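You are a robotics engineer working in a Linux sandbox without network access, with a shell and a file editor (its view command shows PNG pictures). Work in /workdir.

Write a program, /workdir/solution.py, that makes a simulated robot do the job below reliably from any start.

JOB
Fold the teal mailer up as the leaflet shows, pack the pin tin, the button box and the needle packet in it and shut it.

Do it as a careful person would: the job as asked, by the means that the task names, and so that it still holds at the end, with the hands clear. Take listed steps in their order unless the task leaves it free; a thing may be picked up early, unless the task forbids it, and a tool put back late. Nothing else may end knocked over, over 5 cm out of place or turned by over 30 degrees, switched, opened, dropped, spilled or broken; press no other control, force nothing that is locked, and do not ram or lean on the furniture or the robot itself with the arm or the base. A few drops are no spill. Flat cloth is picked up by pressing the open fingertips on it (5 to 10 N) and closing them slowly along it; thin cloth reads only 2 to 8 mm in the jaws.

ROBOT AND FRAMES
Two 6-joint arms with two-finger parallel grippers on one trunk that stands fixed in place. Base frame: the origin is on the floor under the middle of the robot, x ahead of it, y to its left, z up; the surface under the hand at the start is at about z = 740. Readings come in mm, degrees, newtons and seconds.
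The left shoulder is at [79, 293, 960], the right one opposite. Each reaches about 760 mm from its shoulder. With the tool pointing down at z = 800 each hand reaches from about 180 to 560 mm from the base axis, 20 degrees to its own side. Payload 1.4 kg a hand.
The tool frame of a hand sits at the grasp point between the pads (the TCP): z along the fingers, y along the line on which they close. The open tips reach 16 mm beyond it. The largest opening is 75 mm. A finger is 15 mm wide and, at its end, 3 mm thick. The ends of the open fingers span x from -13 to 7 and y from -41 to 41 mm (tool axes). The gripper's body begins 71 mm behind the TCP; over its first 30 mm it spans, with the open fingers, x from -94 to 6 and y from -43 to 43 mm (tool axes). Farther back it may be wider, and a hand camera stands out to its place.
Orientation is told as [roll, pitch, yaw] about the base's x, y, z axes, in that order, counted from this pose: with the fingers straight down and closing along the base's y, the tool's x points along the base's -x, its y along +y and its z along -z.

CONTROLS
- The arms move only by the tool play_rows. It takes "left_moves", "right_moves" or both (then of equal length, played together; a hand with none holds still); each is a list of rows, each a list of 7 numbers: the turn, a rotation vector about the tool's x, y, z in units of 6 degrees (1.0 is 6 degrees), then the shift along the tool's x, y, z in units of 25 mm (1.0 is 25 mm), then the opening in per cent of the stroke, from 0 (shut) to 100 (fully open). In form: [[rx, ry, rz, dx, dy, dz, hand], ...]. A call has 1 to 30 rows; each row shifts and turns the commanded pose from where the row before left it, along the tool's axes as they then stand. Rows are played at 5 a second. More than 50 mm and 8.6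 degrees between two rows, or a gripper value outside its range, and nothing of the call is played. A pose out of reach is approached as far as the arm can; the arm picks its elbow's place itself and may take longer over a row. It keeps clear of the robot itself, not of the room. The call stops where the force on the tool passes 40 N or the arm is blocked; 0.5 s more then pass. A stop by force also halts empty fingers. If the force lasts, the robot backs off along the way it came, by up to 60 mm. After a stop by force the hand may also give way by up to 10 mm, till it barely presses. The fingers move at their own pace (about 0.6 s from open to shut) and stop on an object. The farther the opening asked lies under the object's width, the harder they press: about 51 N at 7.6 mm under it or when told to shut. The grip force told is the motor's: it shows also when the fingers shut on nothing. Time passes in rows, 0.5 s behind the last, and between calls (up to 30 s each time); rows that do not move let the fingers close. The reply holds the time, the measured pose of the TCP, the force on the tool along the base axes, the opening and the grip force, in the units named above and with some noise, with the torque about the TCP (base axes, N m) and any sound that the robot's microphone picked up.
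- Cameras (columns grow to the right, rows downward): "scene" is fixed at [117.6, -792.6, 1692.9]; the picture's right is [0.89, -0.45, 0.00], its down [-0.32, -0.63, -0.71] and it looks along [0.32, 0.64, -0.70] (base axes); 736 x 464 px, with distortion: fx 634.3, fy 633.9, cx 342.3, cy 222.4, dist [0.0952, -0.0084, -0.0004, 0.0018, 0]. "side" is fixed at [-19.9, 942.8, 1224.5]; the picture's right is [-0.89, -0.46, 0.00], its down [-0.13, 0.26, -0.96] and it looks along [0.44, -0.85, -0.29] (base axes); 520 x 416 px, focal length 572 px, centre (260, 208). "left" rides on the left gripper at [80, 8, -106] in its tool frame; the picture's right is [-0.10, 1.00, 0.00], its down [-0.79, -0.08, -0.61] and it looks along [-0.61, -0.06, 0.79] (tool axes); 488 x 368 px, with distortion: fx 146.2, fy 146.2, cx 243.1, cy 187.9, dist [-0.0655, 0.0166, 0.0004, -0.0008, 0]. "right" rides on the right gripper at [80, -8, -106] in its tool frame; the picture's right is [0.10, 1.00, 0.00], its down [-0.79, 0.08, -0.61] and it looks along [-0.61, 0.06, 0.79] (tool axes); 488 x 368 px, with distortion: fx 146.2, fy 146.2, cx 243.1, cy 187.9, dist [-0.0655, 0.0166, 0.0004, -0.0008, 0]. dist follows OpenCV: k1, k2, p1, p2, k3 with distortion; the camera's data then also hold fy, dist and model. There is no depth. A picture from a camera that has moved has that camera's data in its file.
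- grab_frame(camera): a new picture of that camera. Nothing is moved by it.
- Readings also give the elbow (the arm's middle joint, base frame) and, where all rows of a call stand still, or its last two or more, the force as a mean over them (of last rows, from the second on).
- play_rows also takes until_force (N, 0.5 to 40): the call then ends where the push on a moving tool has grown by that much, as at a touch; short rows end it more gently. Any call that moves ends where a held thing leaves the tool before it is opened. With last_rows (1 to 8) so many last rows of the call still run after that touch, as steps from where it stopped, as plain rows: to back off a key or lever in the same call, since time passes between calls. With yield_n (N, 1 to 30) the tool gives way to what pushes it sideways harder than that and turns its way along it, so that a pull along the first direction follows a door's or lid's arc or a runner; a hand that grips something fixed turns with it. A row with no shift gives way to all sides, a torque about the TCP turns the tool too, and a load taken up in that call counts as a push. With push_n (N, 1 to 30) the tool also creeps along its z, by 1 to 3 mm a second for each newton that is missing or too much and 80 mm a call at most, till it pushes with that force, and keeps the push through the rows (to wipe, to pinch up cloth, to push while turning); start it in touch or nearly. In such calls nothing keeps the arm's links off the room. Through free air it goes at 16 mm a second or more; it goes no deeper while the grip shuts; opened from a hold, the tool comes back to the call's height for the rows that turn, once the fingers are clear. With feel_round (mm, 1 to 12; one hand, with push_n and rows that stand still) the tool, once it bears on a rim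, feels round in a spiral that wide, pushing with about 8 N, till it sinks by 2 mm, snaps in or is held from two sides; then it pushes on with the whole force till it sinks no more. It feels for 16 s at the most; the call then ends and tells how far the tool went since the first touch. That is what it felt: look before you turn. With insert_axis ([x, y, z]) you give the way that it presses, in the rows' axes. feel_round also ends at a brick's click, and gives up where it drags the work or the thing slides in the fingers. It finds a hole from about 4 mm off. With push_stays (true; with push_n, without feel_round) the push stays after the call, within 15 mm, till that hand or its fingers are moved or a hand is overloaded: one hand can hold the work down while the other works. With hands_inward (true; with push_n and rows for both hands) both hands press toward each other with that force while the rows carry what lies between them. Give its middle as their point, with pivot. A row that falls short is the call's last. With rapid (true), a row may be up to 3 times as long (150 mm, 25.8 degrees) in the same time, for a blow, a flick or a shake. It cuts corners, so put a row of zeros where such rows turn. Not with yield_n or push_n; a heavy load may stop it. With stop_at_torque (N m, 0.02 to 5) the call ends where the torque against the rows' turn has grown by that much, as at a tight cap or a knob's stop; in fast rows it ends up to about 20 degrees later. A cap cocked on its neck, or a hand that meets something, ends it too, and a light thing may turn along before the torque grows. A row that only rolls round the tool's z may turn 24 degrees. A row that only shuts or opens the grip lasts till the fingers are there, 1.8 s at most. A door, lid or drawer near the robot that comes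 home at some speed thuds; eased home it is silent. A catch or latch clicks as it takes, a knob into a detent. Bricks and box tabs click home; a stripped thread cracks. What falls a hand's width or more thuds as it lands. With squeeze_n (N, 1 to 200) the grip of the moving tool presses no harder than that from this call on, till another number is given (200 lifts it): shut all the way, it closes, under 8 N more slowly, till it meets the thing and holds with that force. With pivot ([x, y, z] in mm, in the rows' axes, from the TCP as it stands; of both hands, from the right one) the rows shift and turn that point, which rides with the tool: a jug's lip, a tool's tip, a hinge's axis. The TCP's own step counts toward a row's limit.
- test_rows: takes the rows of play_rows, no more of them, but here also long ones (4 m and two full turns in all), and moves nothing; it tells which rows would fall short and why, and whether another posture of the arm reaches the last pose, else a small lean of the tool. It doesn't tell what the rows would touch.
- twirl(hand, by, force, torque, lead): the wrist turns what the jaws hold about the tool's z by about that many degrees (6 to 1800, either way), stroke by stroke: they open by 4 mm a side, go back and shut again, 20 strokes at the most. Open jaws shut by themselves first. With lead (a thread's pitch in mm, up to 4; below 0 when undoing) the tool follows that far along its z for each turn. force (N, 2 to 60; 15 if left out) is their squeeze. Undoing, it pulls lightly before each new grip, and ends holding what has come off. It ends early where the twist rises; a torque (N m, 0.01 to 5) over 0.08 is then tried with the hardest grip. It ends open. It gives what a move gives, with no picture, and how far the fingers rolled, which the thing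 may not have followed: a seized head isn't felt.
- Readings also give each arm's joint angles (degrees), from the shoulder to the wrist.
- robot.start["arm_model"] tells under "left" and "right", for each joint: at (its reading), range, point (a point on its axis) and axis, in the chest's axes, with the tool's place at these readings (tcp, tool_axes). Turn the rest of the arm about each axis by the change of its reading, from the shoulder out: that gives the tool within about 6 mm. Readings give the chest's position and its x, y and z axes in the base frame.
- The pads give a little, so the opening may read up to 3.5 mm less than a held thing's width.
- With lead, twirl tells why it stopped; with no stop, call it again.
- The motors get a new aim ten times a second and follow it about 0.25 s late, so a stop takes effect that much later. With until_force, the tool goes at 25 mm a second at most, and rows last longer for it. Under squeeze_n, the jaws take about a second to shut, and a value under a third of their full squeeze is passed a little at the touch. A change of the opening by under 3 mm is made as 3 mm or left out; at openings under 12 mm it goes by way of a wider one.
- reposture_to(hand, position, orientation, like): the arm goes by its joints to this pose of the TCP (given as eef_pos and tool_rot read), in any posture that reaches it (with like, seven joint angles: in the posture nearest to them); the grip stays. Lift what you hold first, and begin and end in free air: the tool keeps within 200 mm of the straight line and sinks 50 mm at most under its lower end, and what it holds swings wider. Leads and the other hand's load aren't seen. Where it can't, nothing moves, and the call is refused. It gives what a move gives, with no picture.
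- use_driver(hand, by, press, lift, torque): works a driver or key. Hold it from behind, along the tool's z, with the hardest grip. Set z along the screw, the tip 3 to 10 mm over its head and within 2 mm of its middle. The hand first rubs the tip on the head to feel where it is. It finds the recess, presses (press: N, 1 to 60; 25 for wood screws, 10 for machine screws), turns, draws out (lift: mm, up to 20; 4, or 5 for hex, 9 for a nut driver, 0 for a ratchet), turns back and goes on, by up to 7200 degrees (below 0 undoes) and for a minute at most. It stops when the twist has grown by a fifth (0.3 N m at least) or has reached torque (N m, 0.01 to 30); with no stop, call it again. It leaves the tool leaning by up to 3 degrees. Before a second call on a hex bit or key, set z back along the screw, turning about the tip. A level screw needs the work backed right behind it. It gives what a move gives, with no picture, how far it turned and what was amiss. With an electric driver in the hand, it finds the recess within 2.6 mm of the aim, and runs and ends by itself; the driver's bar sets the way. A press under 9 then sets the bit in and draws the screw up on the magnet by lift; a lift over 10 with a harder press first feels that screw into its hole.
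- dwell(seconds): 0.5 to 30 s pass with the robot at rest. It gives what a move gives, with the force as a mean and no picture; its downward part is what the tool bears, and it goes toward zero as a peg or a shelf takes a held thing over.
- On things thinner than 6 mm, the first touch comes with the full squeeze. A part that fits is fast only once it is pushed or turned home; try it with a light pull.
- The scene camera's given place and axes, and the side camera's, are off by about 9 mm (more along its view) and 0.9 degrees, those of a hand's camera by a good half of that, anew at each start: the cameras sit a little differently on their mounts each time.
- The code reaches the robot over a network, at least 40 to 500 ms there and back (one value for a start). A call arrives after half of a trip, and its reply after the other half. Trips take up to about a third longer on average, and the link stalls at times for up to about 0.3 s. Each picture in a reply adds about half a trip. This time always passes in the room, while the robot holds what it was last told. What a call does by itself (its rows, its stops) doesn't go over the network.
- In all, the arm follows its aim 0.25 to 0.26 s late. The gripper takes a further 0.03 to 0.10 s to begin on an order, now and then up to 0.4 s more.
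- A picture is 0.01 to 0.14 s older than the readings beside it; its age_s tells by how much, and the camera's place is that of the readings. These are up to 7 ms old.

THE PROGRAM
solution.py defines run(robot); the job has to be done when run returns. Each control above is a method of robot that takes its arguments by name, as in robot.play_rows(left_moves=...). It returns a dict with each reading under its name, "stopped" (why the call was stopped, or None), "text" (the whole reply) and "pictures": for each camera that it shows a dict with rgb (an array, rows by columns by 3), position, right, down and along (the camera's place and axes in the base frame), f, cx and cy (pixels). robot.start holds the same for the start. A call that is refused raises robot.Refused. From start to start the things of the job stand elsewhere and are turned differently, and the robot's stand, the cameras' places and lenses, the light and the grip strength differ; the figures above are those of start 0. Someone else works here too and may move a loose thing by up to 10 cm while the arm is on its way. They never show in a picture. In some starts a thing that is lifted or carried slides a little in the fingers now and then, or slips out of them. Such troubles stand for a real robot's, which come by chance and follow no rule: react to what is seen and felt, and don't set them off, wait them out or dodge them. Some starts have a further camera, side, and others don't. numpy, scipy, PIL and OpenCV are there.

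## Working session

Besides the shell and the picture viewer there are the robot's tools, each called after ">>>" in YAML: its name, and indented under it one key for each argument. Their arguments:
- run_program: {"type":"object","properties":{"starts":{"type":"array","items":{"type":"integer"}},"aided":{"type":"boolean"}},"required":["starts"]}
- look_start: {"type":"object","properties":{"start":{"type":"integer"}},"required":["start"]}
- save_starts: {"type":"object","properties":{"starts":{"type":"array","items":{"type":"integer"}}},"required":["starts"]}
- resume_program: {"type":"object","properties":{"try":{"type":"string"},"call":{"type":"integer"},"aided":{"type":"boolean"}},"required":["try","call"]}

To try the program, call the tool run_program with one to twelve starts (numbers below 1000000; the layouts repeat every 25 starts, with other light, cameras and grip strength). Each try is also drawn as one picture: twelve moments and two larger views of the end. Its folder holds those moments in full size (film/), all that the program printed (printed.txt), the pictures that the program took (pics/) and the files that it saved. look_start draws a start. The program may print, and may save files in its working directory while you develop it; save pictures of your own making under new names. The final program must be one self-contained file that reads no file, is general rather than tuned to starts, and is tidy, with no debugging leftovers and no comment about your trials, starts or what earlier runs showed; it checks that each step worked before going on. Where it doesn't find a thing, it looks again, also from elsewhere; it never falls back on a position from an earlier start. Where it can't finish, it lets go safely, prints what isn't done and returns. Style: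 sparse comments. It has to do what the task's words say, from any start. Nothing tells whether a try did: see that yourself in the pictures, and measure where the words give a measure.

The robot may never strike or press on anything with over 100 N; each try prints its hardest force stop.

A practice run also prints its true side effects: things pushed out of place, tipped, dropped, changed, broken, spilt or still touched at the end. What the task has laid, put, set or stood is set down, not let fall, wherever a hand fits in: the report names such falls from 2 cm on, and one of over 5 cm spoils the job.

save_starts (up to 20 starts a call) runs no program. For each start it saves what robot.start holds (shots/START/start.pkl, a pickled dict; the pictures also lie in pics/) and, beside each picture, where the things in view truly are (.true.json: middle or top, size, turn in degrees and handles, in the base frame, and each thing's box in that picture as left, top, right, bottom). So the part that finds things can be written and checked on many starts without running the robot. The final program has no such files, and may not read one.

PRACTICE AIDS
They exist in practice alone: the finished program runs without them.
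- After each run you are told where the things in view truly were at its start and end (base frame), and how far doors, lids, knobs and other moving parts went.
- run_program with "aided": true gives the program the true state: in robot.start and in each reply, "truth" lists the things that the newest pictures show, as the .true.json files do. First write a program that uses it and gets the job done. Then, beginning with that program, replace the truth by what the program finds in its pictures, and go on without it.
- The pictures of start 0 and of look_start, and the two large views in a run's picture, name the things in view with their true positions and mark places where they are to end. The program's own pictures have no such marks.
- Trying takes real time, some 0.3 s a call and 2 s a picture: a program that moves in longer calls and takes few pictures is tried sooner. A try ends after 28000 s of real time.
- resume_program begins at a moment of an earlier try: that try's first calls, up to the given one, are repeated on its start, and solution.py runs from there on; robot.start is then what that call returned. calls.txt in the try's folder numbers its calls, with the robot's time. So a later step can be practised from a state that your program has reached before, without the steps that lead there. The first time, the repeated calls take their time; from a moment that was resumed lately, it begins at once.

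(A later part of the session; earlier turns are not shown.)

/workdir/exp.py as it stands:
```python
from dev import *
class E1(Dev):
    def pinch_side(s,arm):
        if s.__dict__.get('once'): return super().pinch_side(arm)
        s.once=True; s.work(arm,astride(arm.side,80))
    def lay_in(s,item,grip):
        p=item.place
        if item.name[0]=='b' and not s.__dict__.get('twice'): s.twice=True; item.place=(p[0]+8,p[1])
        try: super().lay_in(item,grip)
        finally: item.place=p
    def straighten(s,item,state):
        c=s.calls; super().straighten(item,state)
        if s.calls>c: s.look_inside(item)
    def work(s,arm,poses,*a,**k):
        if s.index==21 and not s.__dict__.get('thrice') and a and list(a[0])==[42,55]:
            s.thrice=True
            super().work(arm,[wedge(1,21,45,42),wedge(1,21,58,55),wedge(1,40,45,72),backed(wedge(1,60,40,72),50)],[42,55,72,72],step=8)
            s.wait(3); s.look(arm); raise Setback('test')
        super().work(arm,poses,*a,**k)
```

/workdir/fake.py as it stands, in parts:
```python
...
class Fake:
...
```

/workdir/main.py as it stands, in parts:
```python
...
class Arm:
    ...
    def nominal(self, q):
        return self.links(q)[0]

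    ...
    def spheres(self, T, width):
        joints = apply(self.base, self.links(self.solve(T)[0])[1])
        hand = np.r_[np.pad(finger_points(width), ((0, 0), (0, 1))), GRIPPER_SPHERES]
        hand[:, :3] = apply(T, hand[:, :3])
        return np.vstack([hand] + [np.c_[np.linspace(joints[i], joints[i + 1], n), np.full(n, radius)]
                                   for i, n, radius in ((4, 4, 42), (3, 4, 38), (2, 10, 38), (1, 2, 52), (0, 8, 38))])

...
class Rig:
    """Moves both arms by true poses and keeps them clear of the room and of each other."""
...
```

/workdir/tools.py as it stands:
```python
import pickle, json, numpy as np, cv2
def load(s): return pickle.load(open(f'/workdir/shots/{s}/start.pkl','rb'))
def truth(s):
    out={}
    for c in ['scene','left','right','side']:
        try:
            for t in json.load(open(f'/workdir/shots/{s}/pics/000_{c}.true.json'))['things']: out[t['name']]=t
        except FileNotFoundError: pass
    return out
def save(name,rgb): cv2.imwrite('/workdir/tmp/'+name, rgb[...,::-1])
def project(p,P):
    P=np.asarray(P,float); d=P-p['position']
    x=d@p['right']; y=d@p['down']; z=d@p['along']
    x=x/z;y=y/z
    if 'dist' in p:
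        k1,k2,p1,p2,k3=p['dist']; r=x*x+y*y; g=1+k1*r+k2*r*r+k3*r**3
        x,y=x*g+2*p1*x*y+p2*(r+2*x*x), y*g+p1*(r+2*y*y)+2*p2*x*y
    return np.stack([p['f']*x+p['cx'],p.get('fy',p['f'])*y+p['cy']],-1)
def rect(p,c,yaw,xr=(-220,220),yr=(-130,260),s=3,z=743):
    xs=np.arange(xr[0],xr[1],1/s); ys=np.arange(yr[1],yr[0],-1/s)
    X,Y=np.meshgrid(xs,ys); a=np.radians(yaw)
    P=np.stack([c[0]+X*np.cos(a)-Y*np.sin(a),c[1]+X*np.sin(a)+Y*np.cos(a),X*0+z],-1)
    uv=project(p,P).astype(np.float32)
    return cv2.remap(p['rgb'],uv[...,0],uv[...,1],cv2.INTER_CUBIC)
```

```bash
cd /workdir; ./trc 076 320 412 | grep -v -E "travel|press_side|withdraw" | cut -c1-175 | head -60; python3 - <<'E'
import sys; sys.path.insert(0,'/workdir')
from fake import *
g=Rig(Fake(0)); L,R=g.arms
a=L.spheres(L.nominal(np.array([62,19,95,37,103,-76.])),75); b=R.spheres(R.nominal(np.array([21,49,87,36,41,-78.])),3)
d=cdist(a[:,:3],b[:,:3])-a[:,3:]-b[:,3]; i,j=np.unravel_index(d.argmin(),d.shape); print(d.min(),i,j,len(a),a[i],b[j])
E
./trc 076 538 545
```

```text
320 roll_side:1617 l 30,-48,42 d1,-2,-0 F-1,-1,-1 w2.7 r -210,-15,64 d1,0,-1 F-1,-2,-1 w0.0 box2,-1,0,6
321 roll_side:1618 r -177,-13,4 d-0,2,-1 F-0,-2,-1 w0.0
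322 roll_side:1619 l 22,-45,36 d-2,1,1 F1,2,1 w2.7 r -174,-9,18 d-2,1,-2 F-1,-1,-2 w0.0 owal-=11 wtop-=6 iwal-=5 box-1,-0,0,0
323 bear_down:1310 l 26,-44,29 d-13,-8,11 F0,-0,10 w2.7 box2,1,0,0
324 roll_side:1623 r -73,19,62 d-1,1,-3 F-2,-1,-0 w50.3 owal-=90 wtop-=21 iwal-=12
325 roll_side:1629 r -64,20,22 d1,2,-4 F1,0,1 w27.7 wtop-=99 iwal-=51 box3,3,-1,0
326 fold_side:1641 l 26,-43,29 d-13,-7,11 F-0,0,9 w2.7 r -75,20,78 d-0,2,-2 F0,-0,0 w27.4 owal-=65 wtop-=61 iwal-=26
337 take_wall:1299 l 27,-45,33 d1,2,-2 F-0,0,1 w29.5
338 grip_card:1281 l 27,-46,33 d1,1,-2 F1,0,1 w2.7
339 bear_down:1310 l 29,-45,30 d-13,-8,12 F0,-1,13 w2.7
343 roll_side:1628 r -68,16,62 d-1,-2,-1 F-3,-2,-3 w51.7 owal-=88
344 roll_side:1629 r -68,18,25 d-4,-0,-1 F-0,1,3 w27.9 owal-=90 wtop-=99 iwal-=48
345 pinch_side:1658 r -72,17,13 d3,-1,-1 F2,0,2 w27.9 iwal-=59
346 pinch_side:1659 r -75,17,19 d-0,-1,-1 F0,0,-4 w15.3 g5 wtop-=75 iwal-=97 box-2,1,-0,2
347 pinch_side:1661 r -77,17,19 d-2,-1,-1 F0,-2,-0 w8.8 g23 wtop-=69 iwal-=111
348 pinch_side:1663 r -77,17,20 d-2,-1,-0 F0,1,-1 w13.9 g0 wtop-=70 iwal-=106
349 pinch_side:1666 l 24,-44,32 d-15,-8,14 F1,-1,3 w2.7 r -77,16,20 d-2,-2,0 F-0,1,-0 w8.5 g41 wtop-=69 iwal-=111
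350 pinch_side:1666 l 26,-43,30 d-14,-6,11 F1,0,13 w2.7 r -78,16,21 d-3,-2,1 F-1,0,-3 w8.5 g42
351 pinch_side:1667 r -78,19,15 d-2,3,13 F-1,-0,28 w8.5 g42 box-3,1,-0,0
352 pinch_side:1668 r -74,18,13 d1,-0,3 F1,-1,-1 w24.6 wtop-=72 iwal-=93
353 pinch_side:1669 r -75,16,82 d0,-2,2 F1,-2,-0 w24.5 owal-=52 wtop-=55 iwal-=64
364 take_wall:1299 l 26,-45,35 d0,2,-0 F1,2,-0 w29.5
365 grip_card:1281 l 26,-49,35 d0,-2,0 F0,1,0 w2.7 box3,-3,0,0
366 bear_down:1310 l 28,-47,32 d-15,-10,15 F0,1,8 w2.7
370 roll_side:1628 r -67,20,60 d-0,2,-2 F-1,1,0 w51.7 owal-=89
371 roll_side:1629 r -69,21,22 d-4,3,-4 F-1,2,2 w28.4 wtop-=72 iwal-=81
372 pinch_side:1658 r -76,21,11 d-1,3,-3 F2,-1,0 w28.3 wtop-=75 iwal-=90
373 pinch_side:1659 r -75,20,18 d0,2,-2 F0,-2,-2 w15.8 g0 iwal-=97
374 pinch_side:1661 r -77,20,19 d-2,2,-1 F1,-2,0 w8.5 g32 wtop-=68 iwal-=112
375 pinch_side:1663 r -76,20,19 d-1,2,-1 F0,0,-0 w13.6 g0 wtop-=71 iwal-=106
376 pinch_side:1666 r -76,20,19 d-1,2,-1 F-0,1,-2 w8.5 g44 iwal-=110
377 pinch_side:1667 r -78,24,12 d-3,8,10 F-2,0,29 w8.5 g45
378 pinch_side:1668 r -75,22,9 d-0,4,-1 F1,-1,-0 w24.6 wtop-=73 iwal-=96
379 pinch_side:1669 r -75,20,80 d-0,2,-0 F-0,1,-1 w24.5 owal-=52 wtop-=54 iwal-=64
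390 take_wall:1299 l 26,-46,35 d0,1,-0 F1,1,1 w29.5
391 grip_card:1281 l 25,-46,35 d-1,1,0 F-1,-1,1 w2.7 box1,-2,-0,0
392 bear_down:1310 l 26,-45,32 d-17,-9,14 F2,0,12 w2.7
398 roll_side:1628 r -70,19,62 d-2,1,-1 F-3,-2,-1 w51.7 owal-=86
399 roll_side:1629 r -70,21,22 d-6,3,-4 F0,-1,0 w28.3 owal-=88 wtop-=73 iwal-=81
400 pinch_side:1658 r -77,20,12 d-2,2,-2 F1,-0,1 w28.3 wtop-=75 iwal-=90
401 pinch_side:1659 r -76,19,19 d-1,1,-1 F0,-2,-1 w15.8 g0 wtop-=74 iwal-=98
402 pinch_side:1661 r -78,18,20 d-3,0,0 F-1,1,0 w9.0 g16 wtop-=69 iwal-=111
403 pinch_side:1663 r -76,18,20 d-1,0,0 F2,1,-1 w14.1 g0 wtop-=70 iwal-=103
404 pinch_side:1666 l 19,-47,36 d-20,-10,18 F1,-1,1 w2.7 r -78,18,20 d-3,0,-0 F-1,-1,-0 w11.1 g4 wtop-=69 iwal-=108 box-4,-2,-1,1
405 pinch_side:1666 l 21,-44,32 d-17,-8,15 F-2,-2,11 w2.7 r -78,19,21 d-3,1,1 F-0,-1,-1 w9.5 g3 wtop-=70 box-4,-0,-1,0
406 pinch_side:1667 r -79,19,3 d-3,4,0 F-1,1,5 w9.7 g3 wtop-=84 iwal-=97
407 pinch_side:1668 r -77,19,10 d-2,1,0 F0,-1,-0 w24.6
408 pinch_side:1669 r -77,20,80 d-2,2,0 F-0,-1,-1 w24.6
44.71597052486737 279 294 304 [ 263.64697341  -83.00425248 1124.29436901   42.        ] [ 264.68128076 -221.43021767 1133.19958365   52.        ]
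539 travel:811 l 194,188,162 d-1,1,-1 F-1,-0,-0 w22.1
540 carry:1324 l 195,185,162 d0,-1,-1 F-0,1,0 w22.1 r -23,-41,35 d2,2,0 F-0,1,-2 w2.7 box-0,5,-0,0
541 carry:1325 r 17,-54,34 d1,3,-1 F-3,2,2 w2.7 box1,-5,45,0
542 bear_down:1310 l 272,4,163 d-1,-1,-1 F1,1,0 w22.1 r -24,-41,32 d12,-4,10 F-1,1,12 w2.7
543 travel:811 l -22,56,196 d26,-31,-16 F2,0,-1 w22.1
544 withdraw:1838 l -25,55,198 d-3,-2,1 F-2,-1,-0 w36.1 r -23,-40,31 d0,0,-1 F-3,-2,17 w2.7
545 travel:811 l 275,3,165 d2,-2,1 F-0,-0,-1 w36.1
```

```bash
cd /workdir && ls && cat build.sh && cat sol && cat solution.py | head -30 && wc -l src/*.py
```

```text
__pycache__
build.sh
dev.py
dr
dry.py
dryrun.py
ed.py
exp.py
fake.py
geo.py
good_075.py
kin.py
lg
log.txt
main.py
off.py
pics
probe.py
remeasure.py
runs
see.py
shots
sol
solution.py
src
start0
steps.py
steps2.py
tab.py
tmp
tools.py
trace.txt
trc
vis.py
#!/bin/bash
cat /workdir/src/[a-z]_*.py > /workdir/main.py
#!/bin/bash
printf "import sys; sys.path.insert(0,'/workdir')\nfrom dev import *\ndef run(robot): dev_run(robot,$1)\n" > /workdir/solution.py; /workdir/build.sh
import sys; sys.path.insert(0,'/workdir')
from exp import *
def run(robot): dev_run(robot,[('075_start43',12)],patience=5,cls=E1 if robot.start['t']>1 else None)
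  111 src/a_geometry.py
  145 src/b_arm.py
  157 src/c_shapes.py
  268 src/d_vision.py
  187 src/e_rig.py
  153 src/f_poses.py
  336 src/g_bench.py
  523 src/h_job.py
 1880 total
```

```bash
cd /workdir && cat src/h_job.py
```

```text
# ---------------------------------------------------------------- the job

PIN_FOR_BACK = tool([0, -25, CARD / 2], lean(0, -28), X)
PIN_FOR_FRONT = tool([25, 13, CARD / 2], lean(0, 7), X)
PACKING_GRIPS = [item_grip(yaw, 22) for yaw in (0, 180)]
SETTING_TIME = 8  # a crease that is held so long keeps about 0.6 of its fold


class Job(Bench):
    def over(self, T):
        """A pose over a grip from which the camera looks down on it."""
        return raised(T, max(55, TABLE + 145 - (T @ self.left.mount)[2, 3]))

    def grip_room(self, item, T, grip, things):
        return self.clearance(self.left, [T @ grip, self.over(T @ grip)], self.span(item, grip) + 12, things)

    def span(self, item, grip):
        return item.width if abs(grip[1, 1]) > 0.5 else item.length

    def locate(self, item):
        arm = self.left
        places = [] if item.state is None else [item.state[:3]]
        for place in places + [[self.near + 170, self.left_end - y, TABLE] for y in (130, 380)]:
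            for view in self.glances(arm, around(place, 60), 270, arm.aim, 2):
                state = find_item(item, [view], self.free_top())
                if state is not None:
                    item.state = state
                    return
        raise Setback(f"the {item.name} is not to be seen")

    def pick(self, item, grip, height):
        arm, span = self.left, self.span(item, grip)
        for _ in range(3):
            self.travel(arm, self.over(placement(item.state) @ grip), min(75, span + 18))
            state = find_item(item, [self.picture(arm)], self.free_top())
            if state is None:
                self.locate(item)
                raise Setback(f"the {item.name} has gone")
            state[3] = item.state[3] + wrap(state[3] - item.state[3], 180)
            moved, item.state = np.linalg.norm((state - item.state)[:4]), state
            if moved < 12:
                break
            if self.grip_room(item, placement(state), grip, self.things(item)) < 2:
                raise Setback(f"the {item.name} has been moved")
        T = placement(item.state) @ grip
        self.move(arm, raised(T, 22), step=12)
        arm.true_up()
        self.move(arm, T, step=10)
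        self.jaws(arm, span - 5, rest=4)
        self.check_hold(item, grip)
        item.state = None
        self.move(arm, raised(T, height), step=15, rest=0)
        self.check_hold(item, grip)

    def check_hold(self, item, grip):
        if self.left.width < self.span(item, grip) - 4.2 or self.left.reply["left_finger_force"] < 4:
            raise Setback(f"the fingers do not hold the {item.name}")

    def bring(self, item, grip, T):
        self.travel(self.left, T)
        self.check_hold(item, grip)

    def set_down(self, item, grip, path):
        self.move(self.left, path[0], step=12)
        self.left.true_up()
        self.check_hold(item, grip)
        self.move(self.left, path[1:], step=7)
        self.jaws(self.left, self.span(item, grip) + 5)

    def is_handy(self, item):
        things = self.things(item)
        return max(self.grip_room(item, placement(item.state), grip, things) for grip in PACKING_GRIPS) > 6

    def park(self, item):
        """Lays an item along the table's left end, unless it is out of the way and easy to take."""
        if item.state is None:
            self.locate(item)
        if item.points(item.state)[:, 1].min() > self.left_end - 95 and self.is_handy(item):
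            return
        things, start, options = self.things(item), placement(item.state), []
        grips = [(min(12, self.grip_room(item, start, item_grip(yaw, leaning), things)) - leaning / 15 - yaw % 180 / 30,
                  item_grip(yaw, leaning)) for yaw in (0, 90, 180, 270) for leaning in (10, 22, 35, 47)]
        slots = [np.array([x, self.left_end - y, TABLE + item.HEIGHT / 2, yaw, 0, 0]) for y in (42, 90)
                 for x in np.arange(max(self.near + 45, 270), 610, 15) for yaw in (0, 90, 180, 270)]
        slots = [(state[1] / 5 - state[3] % 180 / 30 - np.linalg.norm((state - item.state)[:2]) / 40, placement(state))
                 for state in slots if things.query(item.points(state))[0].min() > 14
                 and self.table_margins(item.points(state))[0].min() > 15]
        for _, grip in sorted(grips, key=lambda option: -option[0])[:6]:
            for _, slot in sorted(slots, key=lambda option: -option[0]):
                if (self.grip_room(item, slot, grip, things) > 8
                        and max(self.grip_room(item, slot, other, things) for other in PACKING_GRIPS) > 10):
                    self.pick(item, grip, 40)
                    self.bring(item, grip, raised(slot @ grip, 40))
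                    self.set_down(item, grip, [raised(slot @ grip, height) for height in (22, 0.5)])
                    item.state = state_of(slot)
                    return self.move(self.left, raised(slot @ grip, 45), step=15)
        raise Setback(f"no place for the {item.name}")

    def lay_out(self):
        """Slides the blank till its lid points to the right and both hands have room."""
        left, right = self.arms
        plans = [(right, tuck_lift_path(8)[1::3] + [behind(225, 75, 55), behind(250, 69, 63), lid_grip(5, 27),
                                                    lid_grip(154, 75)], 20, PIN_FOR_BACK),
                 (left, [PIN_FOR_BACK, before(100, 44, 62), front_grip(30), front_grip(90)], 30, lid_grip(88, 50)),
                 (left, [before(75, 50, 52), front_push(150)[0]], 0, PIN_FOR_FRONT),
                 (right, [PIN_FOR_FRONT, backed(PIN_FOR_FRONT, 130)], 0, front_push(90)[0]),
                 (left, [wall_grip(1, 10)], 30, None)]
        self.find_blank_again(left)
        for strokes in range(10):
            place, gain = self.best_place(plans, 180)
            if gain < 0.7 + 0.02 * strokes**2:
                self.laid_at = self.box[:2]
                return
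            self.slide_blank(place)
            self.find_blank_again(right)
        raise Setback("the blank does not slide")

    def take_lid(self):
        arm, back = self.right, self.angle("back")
        slope = back + self.angle("lid")
        T = behind(*chain_end([WALL, LID_REACH], [back, slope - back])[0], 90 - max(slope, 27))
        self.travel(arm, self.frame @ backed(T, 95), 50)
        self.work(arm, [backed(T, 25), T], [50, 32], step=12)
        self.grip_card(arm)

    def fold_back_wall(self):
        left, right = self.arms
        self.go_home(right)
        self.look(left, PIN_FOR_BACK)
        if self.angle("back") > 75:
            return
        if np.linalg.norm(self.box[:2] - self.laid_at) > 25 and max(self.box[6:]) < 20:
            self.lay_out()
            self.go_home(right)
        self.pin_floor(left, PIN_FOR_BACK, 14)
        for overlap in (10, 12, 9, 11, 14, None):
            self.look(right, behind(200, 60, 20))
            if np.linalg.norm((left.hold - PIN_FOR_BACK)[:2, 3]) > 18:
                raise Setback("the blank has been moved")
            if chain_end([WALL, LID, TUCK], [self.angle(name) for name in ("back", "lid", "tuck")])[0][1] > 32:
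                break
            if overlap is None:
                raise Setback("the tuck does not come off the table")
            self.travel(right, self.frame @ behind(203, 50, 0), 0)
            self.approach(right, behind(203, 8, 0), 20)
            self.work(right, behind(203, -4.5, 0), step=4)
            path = tuck_lift_path(overlap)
            self.work(right, path[:2], step=3, rest=0)
            self.work(right, path[2:], step=12, rest=0)
            self.work(right, [behind(150, 125, 48), behind(195, 85, 52), behind(225, 75, 55)], step=14)
            self.expect({"back": 6, "lid": 11})
        self.work(left, [left.hold, raised(left.hold, 10)], step=6)
        self.take_lid()
        self.press_floor(left, 14)
        self.expect({"back": 88, "lid": -40})
        self.box = creased(self.box, {("back ear", side): -28 for side in (1, -1)})
        legs = [leg for leg in ((15, 25), (32, 40), (50, 60), (72, 85), (100, 115), (128, 141), (154,))
                if leg[-1] > self.angle("back")]
        crease = apply(inv(lid_grip(0, 0)), (46.5 + WALL) * Y)
        self.push(right, [[lid_push(angle) for angle in leg] for leg in legs], 1.5, crease)
        self.wait(SETTING_TIME)
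        self.work(right, [lid_grip(130, 70), lid_grip(110, 60), lid_grip(88, 50)], step=10)
        self.check_grip(right)
        self.unpin(left)
        self.look(left, before(100, 90, 62))
        if self.angle("back") < 70:
            raise Setback("the back wall does not stand")

    def start_front_wall(self):
        """With the mailer tipped up by its lid, the front wall can be gripped and rolled up."""
        left, right = self.arms
        if right.opening > 0:
            self.look(right)
            self.take_lid()
        self.look(left, before(100, 90, 62))
        down = right.aim
        self.travel(left, self.frame @ before(100, 90, 62), 60)
        self.expect({"front": 50})
        self.move(right, self.frame @ raised(turn(-14 * X, 46.5 * Y), 36) @ inv(self.frame) @ down, step=8)
        self.work(left, [before(90, 44, 62), before(28, 44, 62)], step=12)
        self.jaws(left, 0, rest=4)
        self.move_both([{right: down, left: self.frame @ front_grip(30)}], step=8)
        self.check_grip(left)
        self.jaws(right, 50)
        self.move(right, backed(down, 90))
        self.work(left, [front_grip(angle) for angle in range(40, 91, 10)], step=12, rest=10)
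        self.work(left, [front_grip(70), front_grip(52)], step=12)
        self.jaws(left, 26)
        self.work(left, front_grip(52, 85))

    def fold_front_wall(self):
        left, right = self.arms
        self.look(left)
        if self.angle("front") < 25:
            self.start_front_wall()
        self.go_home(right)
        self.look(left, before(75, 50, 52))
        if self.angle("front") < 25:
            raise Setback("the front wall lies flat")
        if self.angle("front") < 78:
            self.travel(left, self.frame @ before(85, 50, 52), 0)
            self.pin_floor(right, PIN_FOR_FRONT, 20)
            self.expect({"front": 88})
            self.box = creased(self.box, {("front ear", side): -12 for side in (1, -1)})
            legs = (min(30, self.angle("front") - 12), 50, 70), (85, 100), (115, 130), (140, 150)
            self.push(left, [[front_push(angle) for angle in leg] for leg in legs], 2)
            self.wait(SETTING_TIME)
            self.work(left, [front_push(angle)[0] for angle in (130, 105, 80)] + [before(50, 90, 45)], step=12)
            self.unpin(right)
            self.go_home(right)
            self.look(left, wall_grip(1))
        if self.angle("front") < 74:
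            raise Setback("the front wall does not stand")

    def fold_ear(self, arm, wall):
        side, name = arm.side, (wall + " ear", arm.side)
        outward = pose(30 * side * X)
        self.prepare(arm, [raised(outward @ ear_push(wall, side, -24)[0], 110)]
                     + [outward @ ear_push(wall, side, -24)[0]] + [ear_push(wall, side, a)[0] for a in (0, 90, 155)], 0)
        if self.angle(name) > 80:
            return
        start = min(self.angle(name), -20) - 6
        T, way = ear_push(wall, side, start)
        T = pose(-7 * way) @ T
        self.travel(arm, self.frame @ raised(outward @ T, 110), 0)
        self.approach(arm, [outward @ T, T], 20)
        self.expect({name: 90, wall: self.angle(wall) - 4})
        legs = np.linspace(start, 40, 4), (55, 70), (90, 110), (125, 140), (155,)
        lag = self.push(arm, [[ear_push(wall, side, angle) for angle in leg] for leg in legs], 1.5)
        self.expect({name: 0.6 * (155 - np.degrees(max(0, lag) / 30))})
        self.wait(SETTING_TIME)
        off = ear_push(wall, side, 60)[0]
        self.work(arm, [raised(ear_push(wall, side, angle)[0], 2) for angle in (130, 100, 75)]
                  + [pose([25 * side, 0, 15]) @ off, pose([45 * side, 0, 110]) @ off], step=12)
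        self.look(arm)
        if self.angle(name) < 76:
            raise Setback(f"the {wall} ear does not stay in")

    def square_back_wall(self, arm):
        """Pulls the back wall upright by its ear, which would otherwise stand in the side wall's way."""
        back = self.angle("back")
        self.travel(arm, self.frame @ raised(back_ear_grip(arm.side, back), 80), 26)
        self.expect({"back": 86})
        for start, end in ((back, 84), (84, 94))[int(back > 82):]:
            grip = back_ear_grip(arm.side, start)
            self.approach(arm, grip)
            self.grip_card(arm)
            self.work(arm, turn(X * (end - start), 46.5 * Y) @ grip, step=5, rest=8)
            self.jaws(arm, 22)
        self.work(arm, raised(grip, 80))
        self.look(arm)

    def roll_side(self, arm):
        """Raises the outer wall and rolls the inner one down inside; the fingers end astride the two."""
        side, holder, path = arm.side, arm.other, side_path(arm.side)
        if self.angle(("outer wall", side)) < 20:
            if self.angle("back") < 85:
                self.square_back_wall(arm)
            self.travel(arm, self.frame @ raised(under_side(side)[0], 60), 0)
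            self.work(holder, raised(turn(-6.5 * side * Y, -78 * side * X) @ holder.hold, 1), step=5)
            self.work(arm, under_side(side), step=12)
            self.move_both([{holder: self.frame @ holder.hold, arm: self.frame @ path[0][0]}], step=8)
            self.check_grip(holder)
            self.bear_down(holder)
            self.expect(side_angles(side, 90, 87, 92))
            self.work(arm, *zip(*path[1:6]), step=10)
        else:
            entry = [beside(side, out, 18, height, 58, 52, -1) for out, height in ((145, 28), (108, 28), (82, 39))]
            self.travel(arm, self.frame @ raised(entry[0], 60), 52)
            self.expect(side_angles(side, 90, 87, 92))
            self.work(arm, entry, step=10)
        self.work(arm, *zip(*path[6:]), step=8)

    def fold_side(self, arm):
        side, wall = arm.side, ("outer wall", arm.side)
        clicks = self.clicks_before.setdefault(side, self.clicks)
        self.prepare(arm, [raised(under_side(side)[0], 60), under_side(side)[0], astride(side, 80), on_side(side)]
                     + [T for T, _ in side_path(side)[1::2]], 25)
        if self.angle(wall) < 75:
            self.roll_side(arm)
        else:
            self.travel(arm, self.frame @ astride(side, 80), 30)
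            self.approach(arm, astride(side, 30))
        self.pinch_side(arm)
        self.look(arm)
        if self.angle(wall) < 75:
            self.clicks_before[side] = self.clicks
            raise Setback("the side wall springs open")
        self.box = creased(self.box, side_angles(side, 48, 50, 62))
        self.expect(side_angles(side, 90, 87, 92))
        self.press_side(arm)
        if self.clicks == clicks:
            raise Setback("the side wall does not lock")
        self.press_side(arm)
        self.locked |= side_angles(side, 90, 92, 88) | {("front ear", side): 90, ("back ear", side): 90, "front": 89, "back": 89}
        self.box, self.expected = creased(self.box, self.locked), {}

    def pinch_side(self, arm):
        """Closes the double wall, then strokes the inner wall down in a lighter pinch, so its tab finds the slot."""
        side = arm.side
        self.work(arm, astride(side, 14), step=4, rest=0)
        self.work(arm, [astride(side, 17), astride(side, 20)], [22, 16], step=4)
        for opening in (8.2, 7):
            self.jaws(arm, opening, rest=7)
            closed = arm.width < 9.5
            self.jaws(arm, 14)
            if closed:
                break
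        self.jaws(arm, 9.6, rest=7)
        self.move(arm, arm.loaded(self.frame @ astride(side, 8), -8 * Z), step=3)
        self.work(arm, astride(side, 10), 25, rest=3)
        self.work(arm, astride(side, 80))

    def press_side(self, arm):
        """Presses on the wall's top, which clicks the tab home."""
        top = on_side(arm.side)
        self.travel(arm, self.frame @ raised(top, 25), 0)
        self.approach(arm, raised(top, 9))
        self.move(arm, arm.loaded(self.frame @ top, -14 * Z), step=4, rest=3)
        self.work(arm, [top, raised(top, 25)], step=10, rest=0)

    def make_room_to_pack(self):
        left = self.left
        if left.hold is None:
            self.take_wall(left)
        hands = [raised(packing_pose(item, *item.place), height) for item in self.items for height in (0, 80)]
        self.arrange(left, [(left, hands, 40, None)], 90)
        self.let_go(left)

    def look_inside(self, item):
        """Whether the item's colour shows in the mailer, and its state there if that can be told."""
        def steep(eye):
            return 2 * unit(eye - self.box[:3] + self.frame[:3, 1] * 50)[2]

        rim = apply(self.frame, [[66 * x, 42 * y, WALL] for x, y in ((1, 1), (-1, 1), (-1, -1), (1, -1))])
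        floor = (abs(apply(inv(self.frame), GRID)[..., :2]) < [70, 45]).all(-1)
        for view in self.glances(self.left, rim, 190, self.left.aim, 2, steep):
            mask = cv2.fillPoly(np.zeros(view.rgb.shape[:2], np.uint8), [view.project(rim).astype(np.int32)], 1)
            if (view.evidence[item.colour][mask > 0] > 0).sum() > 80:
                frame, state = self.register(view), find_item(item, [view], floor, CARD)
                return True, None if frame is None or state is None else state_of(inv(frame) @ placement(state))
        return False, None

    def lay_in(self, item, grip):
        """Lowers the held item clear of the walls and of its neighbour, and slides it into its place."""
        arm, T = self.left, packing_pose(item, *item.place)
        aside, inward = pose(5 * (item.place[0] > 0) * X), pose(-8 * np.sign(item.place[1]) * Y)
        self.bring(item, grip, self.frame @ raised(inward @ T, 80))
        self.seen_by = None
        if self.register(self.picture(arm)) is None:
            self.look(arm)
            self.bring(item, grip, self.frame @ raised(inward @ T, 80))
        self.set_down(item, grip, self.frame @ [raised(inward @ aside @ T, 26), raised(aside @ T, 20),
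                                                raised(aside @ T, 3), raised(T, 1)])
        self.work(arm, [raised(T, 18), raised(inward @ T, 80)], step=15)

    def straighten(self, item, state):
        """Takes an item up again that lies in the way of the wings, the tuck or the other items."""
        arm, corners = self.left, item.points(state)
        if abs(corners[:, 0]).max() < 60 and corners[:, 1].min() > -42 and np.linalg.norm(state[:2] - item.place) < 14:
            return
        T = packing_pose(item, *state[:2], wrap(state[3], 180))
        above = raised(pose(-8 * np.sign(state[1]) * Y) @ T, 80)
        if self.clearance(arm, self.frame @ [T, raised(T, 22), above], item.width + 8, self.things()) > 0:
            self.travel(arm, self.frame @ above, item.width + 8)
            self.approach(arm, raised(T, 22))
            self.work(arm, T, step=7)
            self.jaws(arm, item.width - 5, rest=4)
            self.work(arm, [raised(T, 22), above], step=12)
            self.lay_in(item, PACKING_GRIPS[0])

    def pack(self, item):
        self.go_home(self.right)
        self.look(self.left)
        inside, state = self.look_inside(item) if item.state is None else (False, None)
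        if not inside:
            if item.state is None or not self.is_handy(item):
                self.park(item)
            things = self.things(item)
            grip = max(PACKING_GRIPS, key=lambda grip: self.grip_room(item, placement(item.state), grip, things))
            self.pick(item, grip, 80)
            self.lay_in(item, grip)
            inside, state = self.look_inside(item)
        if not inside:
            raise Setback(f"the {item.name} is not in the mailer")
        if state is not None:
            self.straighten(item, state)

    def fold_wing(self, arm):
        side, name = arm.side, ("wing", arm.side)
        start = backed(wing_grip(side, 90, -39, 0), 50)
        self.prepare(arm, [raised(start, 50), start] + [wing_grip(side, 90, -39, a) for a in (0, 55, 110, 160)], 25,
                     90 - 30 * side)
        back, lid, angle = self.angle("back"), self.angle("lid"), self.angle(name)
        T = wing_grip(side, back, lid, angle)
        self.travel(arm, self.frame @ raised(backed(T, 50), 50), 41)
        self.approach(arm, backed(T, 50))
        self.work(arm, T, step=14)
        self.grip_card(arm)
        self.expect({name: 95, "lid": -39})
        self.work(arm, [wing_grip(side, back, lid + t * (-39 - lid), angle + t * (160 - angle))
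                        for t in np.linspace(0.125, 1, 8)], step=11)
        self.wait(SETTING_TIME)
        self.work(arm, [wing_grip(side, back, -39, a) for a in (140, 120, 100)], step=12)
        self.check_grip(arm)
        self.jaws(arm, 22)
        T = wing_grip(side, back, -39, 100)
        self.work(arm, [backed(T, 45), raised(backed(T, 60), 50)])
        self.look(arm)
        if self.angle(name) < 84:
            raise Setback("the wing does not stay in")

    def closing_poses(self, side):
        start = backed(tuck_grip(side, 90, -39, 0), 45)
        return ([raised(start, 30), start] + [tuck_grip(side, 90, -39 - 56 * t, 141 * t) for t in (0, 0.5, 1)]
                + [backed(tuck_grip(side, 90, -40, 85), 45), backed(wedge(side, 136, -7, 72), 45),
                   wedge(side, 92, 40, 72), wedge(side, 92, 15, 20), wedge(side, 21, 32, 30), wedge(side, 0, 88, 55)])

    def fold_tuck(self, arm):
        """Folds the tuck to a little under a right angle: then it presses on the front wall and holds the lid."""
        side = arm.side
        self.prepare(arm, self.closing_poses(side), 40, 90 + 15 * side)
        back, lid, angle = self.angle("back"), self.angle("lid"), self.angle("tuck")
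        T = tuck_grip(side, back, lid, angle)
        self.travel(arm, self.frame @ raised(backed(T, 45), 30), 38)
        self.approach(arm, backed(T, 45))
        self.work(arm, T, step=14)
        self.grip_card(arm)
        self.expect({"tuck": 83, "lid": -44})
        self.work(arm, [tuck_grip(side, back, lid + t * (-95 - lid), angle + t * (141 - angle))
                        for t in np.linspace(0.1, 1, 10)], step=12)
        self.wait(SETTING_TIME)
        self.work(arm, [tuck_grip(side, back, *angles) for angles in ((-75, 113), (-55, 93), (-40, 85))], step=12)
        self.check_grip(arm)
        self.jaws(arm, 22)
        self.work(arm, backed(tuck_grip(side, back, -40, 85), 45))
        self.look(arm)
        if self.angle("tuck") < 70:
            raise Setback("the tuck does not stay in")

    def shut(self, arm):
        """Carries the lid down in a pinch that keeps the tuck bent till it is behind the front wall."""
        def pinched(*stages):
            return zip(*[(wedge(side, lift, tilt, wedge_opening(tilt, tuck)), wedge_opening(tilt, tuck))
                         for lift, tilt, tuck in stages])

        side = arm.side
        self.look(arm)
        if self.angle("lid") < -10:
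            self.prepare(arm, self.closing_poses(side), 40, 90 + 15 * side)
        lift = 180 - self.angle("back") - self.angle("lid")
        start = np.clip(lift, 21, 92)
        heading = max(lift, start + 42)
        T = wedge(side, lift + 7, heading - lift - 7, 72)
        self.travel(arm, self.frame @ raised(backed(T, 45), 30), 72)
        self.approach(arm, backed(T, 45))
        self.work(arm, T, step=14)
        self.expect({"lid": 88, "tuck": 88})
        self.work(arm, [wedge(side, now, heading - now, 72) for now in np.linspace(lift, start, 4)], step=12)
        way_down = [(now, 37 - 0.24 * now, 122) for now in (start, 80, 65, 50, 35, 28, 21) if now <= start]
        self.work(arm, *pinched((start, 42, 95), (start, 32, 110), way_down[0]), step=8, rest=2)
        if arm.other.hold is not None:
            self.let_go(arm.other)
        self.work(arm, *pinched(*way_down), step=8)
        self.work(arm, [wedge(side, 21, 45, 42), wedge(side, 21, 58, 55)], [42, 55], step=8)
        self.work(arm, [wedge(side, 14, 70, 55), wedge(side, 7, 82, 55), wedge(side, 0, 88, 55)], step=6)
        T = arm.aim
        self.move(arm, arm.loaded(T, -10 * Z), step=4, rest=3)
        self.move(arm, [T, raised(T, 70)], step=10)
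        self.wait(3)
        self.look(arm)
        if self.angle("lid") < 70:
            raise Setback("the lid does not stay shut")

    def withdraw(self):
        """Frees both hands, whatever they were doing."""
        self.seen_by = None
        for arm in sorted(self.arms, key=lambda arm: arm.hold is not None):
            arm.hold = None
            try:
                self.move(arm, arm.pose, arm.opening if arm.width < 1 else min(75, arm.width + 14), step=6, rest=3)
                if self.things().query(arm.spheres(arm.aim, arm.opening)[:, :3])[0].min() < 20:
                    self.move(arm, [backed(arm.aim, 40), raised(backed(arm.aim, 50), 50)], step=12)
                self.go_home(arm)
            except Setback:
                pass

    def steps(self):
        left, right = self.arms
        return [("find the mailer", self.survey),
                *[(f"put the {item.name} aside", self.park, item) for item in self.items],
                ("lay the blank out", self.lay_out),
                ("fold the back wall", self.fold_back_wall),
                ("fold the front wall", self.fold_front_wall),
                *[(f"fold the {arm.name} {wall} ear", self.fold_ear, arm, wall)
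                  for arm, wall in ((right, "front"), (right, "back"), (left, "back"), (left, "front"))],
                *[(f"roll and lock the {arm.name} side wall", self.fold_side, arm) for arm in (left, right)],
                ("place the mailer for packing", self.make_room_to_pack),
                *[(f"pack the {item.name}", self.pack, item) for item in self.items],
                *[(f"fold the {arm.name} wing", self.fold_wing, arm) for arm in (right, left)],
                ("fold the tuck", self.fold_tuck, left),
                ("shut the lid", self.shut, left)]

    def attempt(self, name, step, *arguments):
        for _ in range(4):
            try:
                step(*arguments)
                return True
            except (Setback, self.robot.Refused) as setback:
                print(f"Could not {name}: {setback}.")
                self.withdraw()
        return False

    def carry_out(self):
        steps = self.steps()
        while steps and self.attempt(*steps[0]):
            steps.pop(0)
        self.withdraw()
        print("Not done: " + "; ".join(name for name, *_ in steps) if steps else "The mailer is folded, packed and shut.")


def run(robot):
    Job(robot).carry_out()
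```

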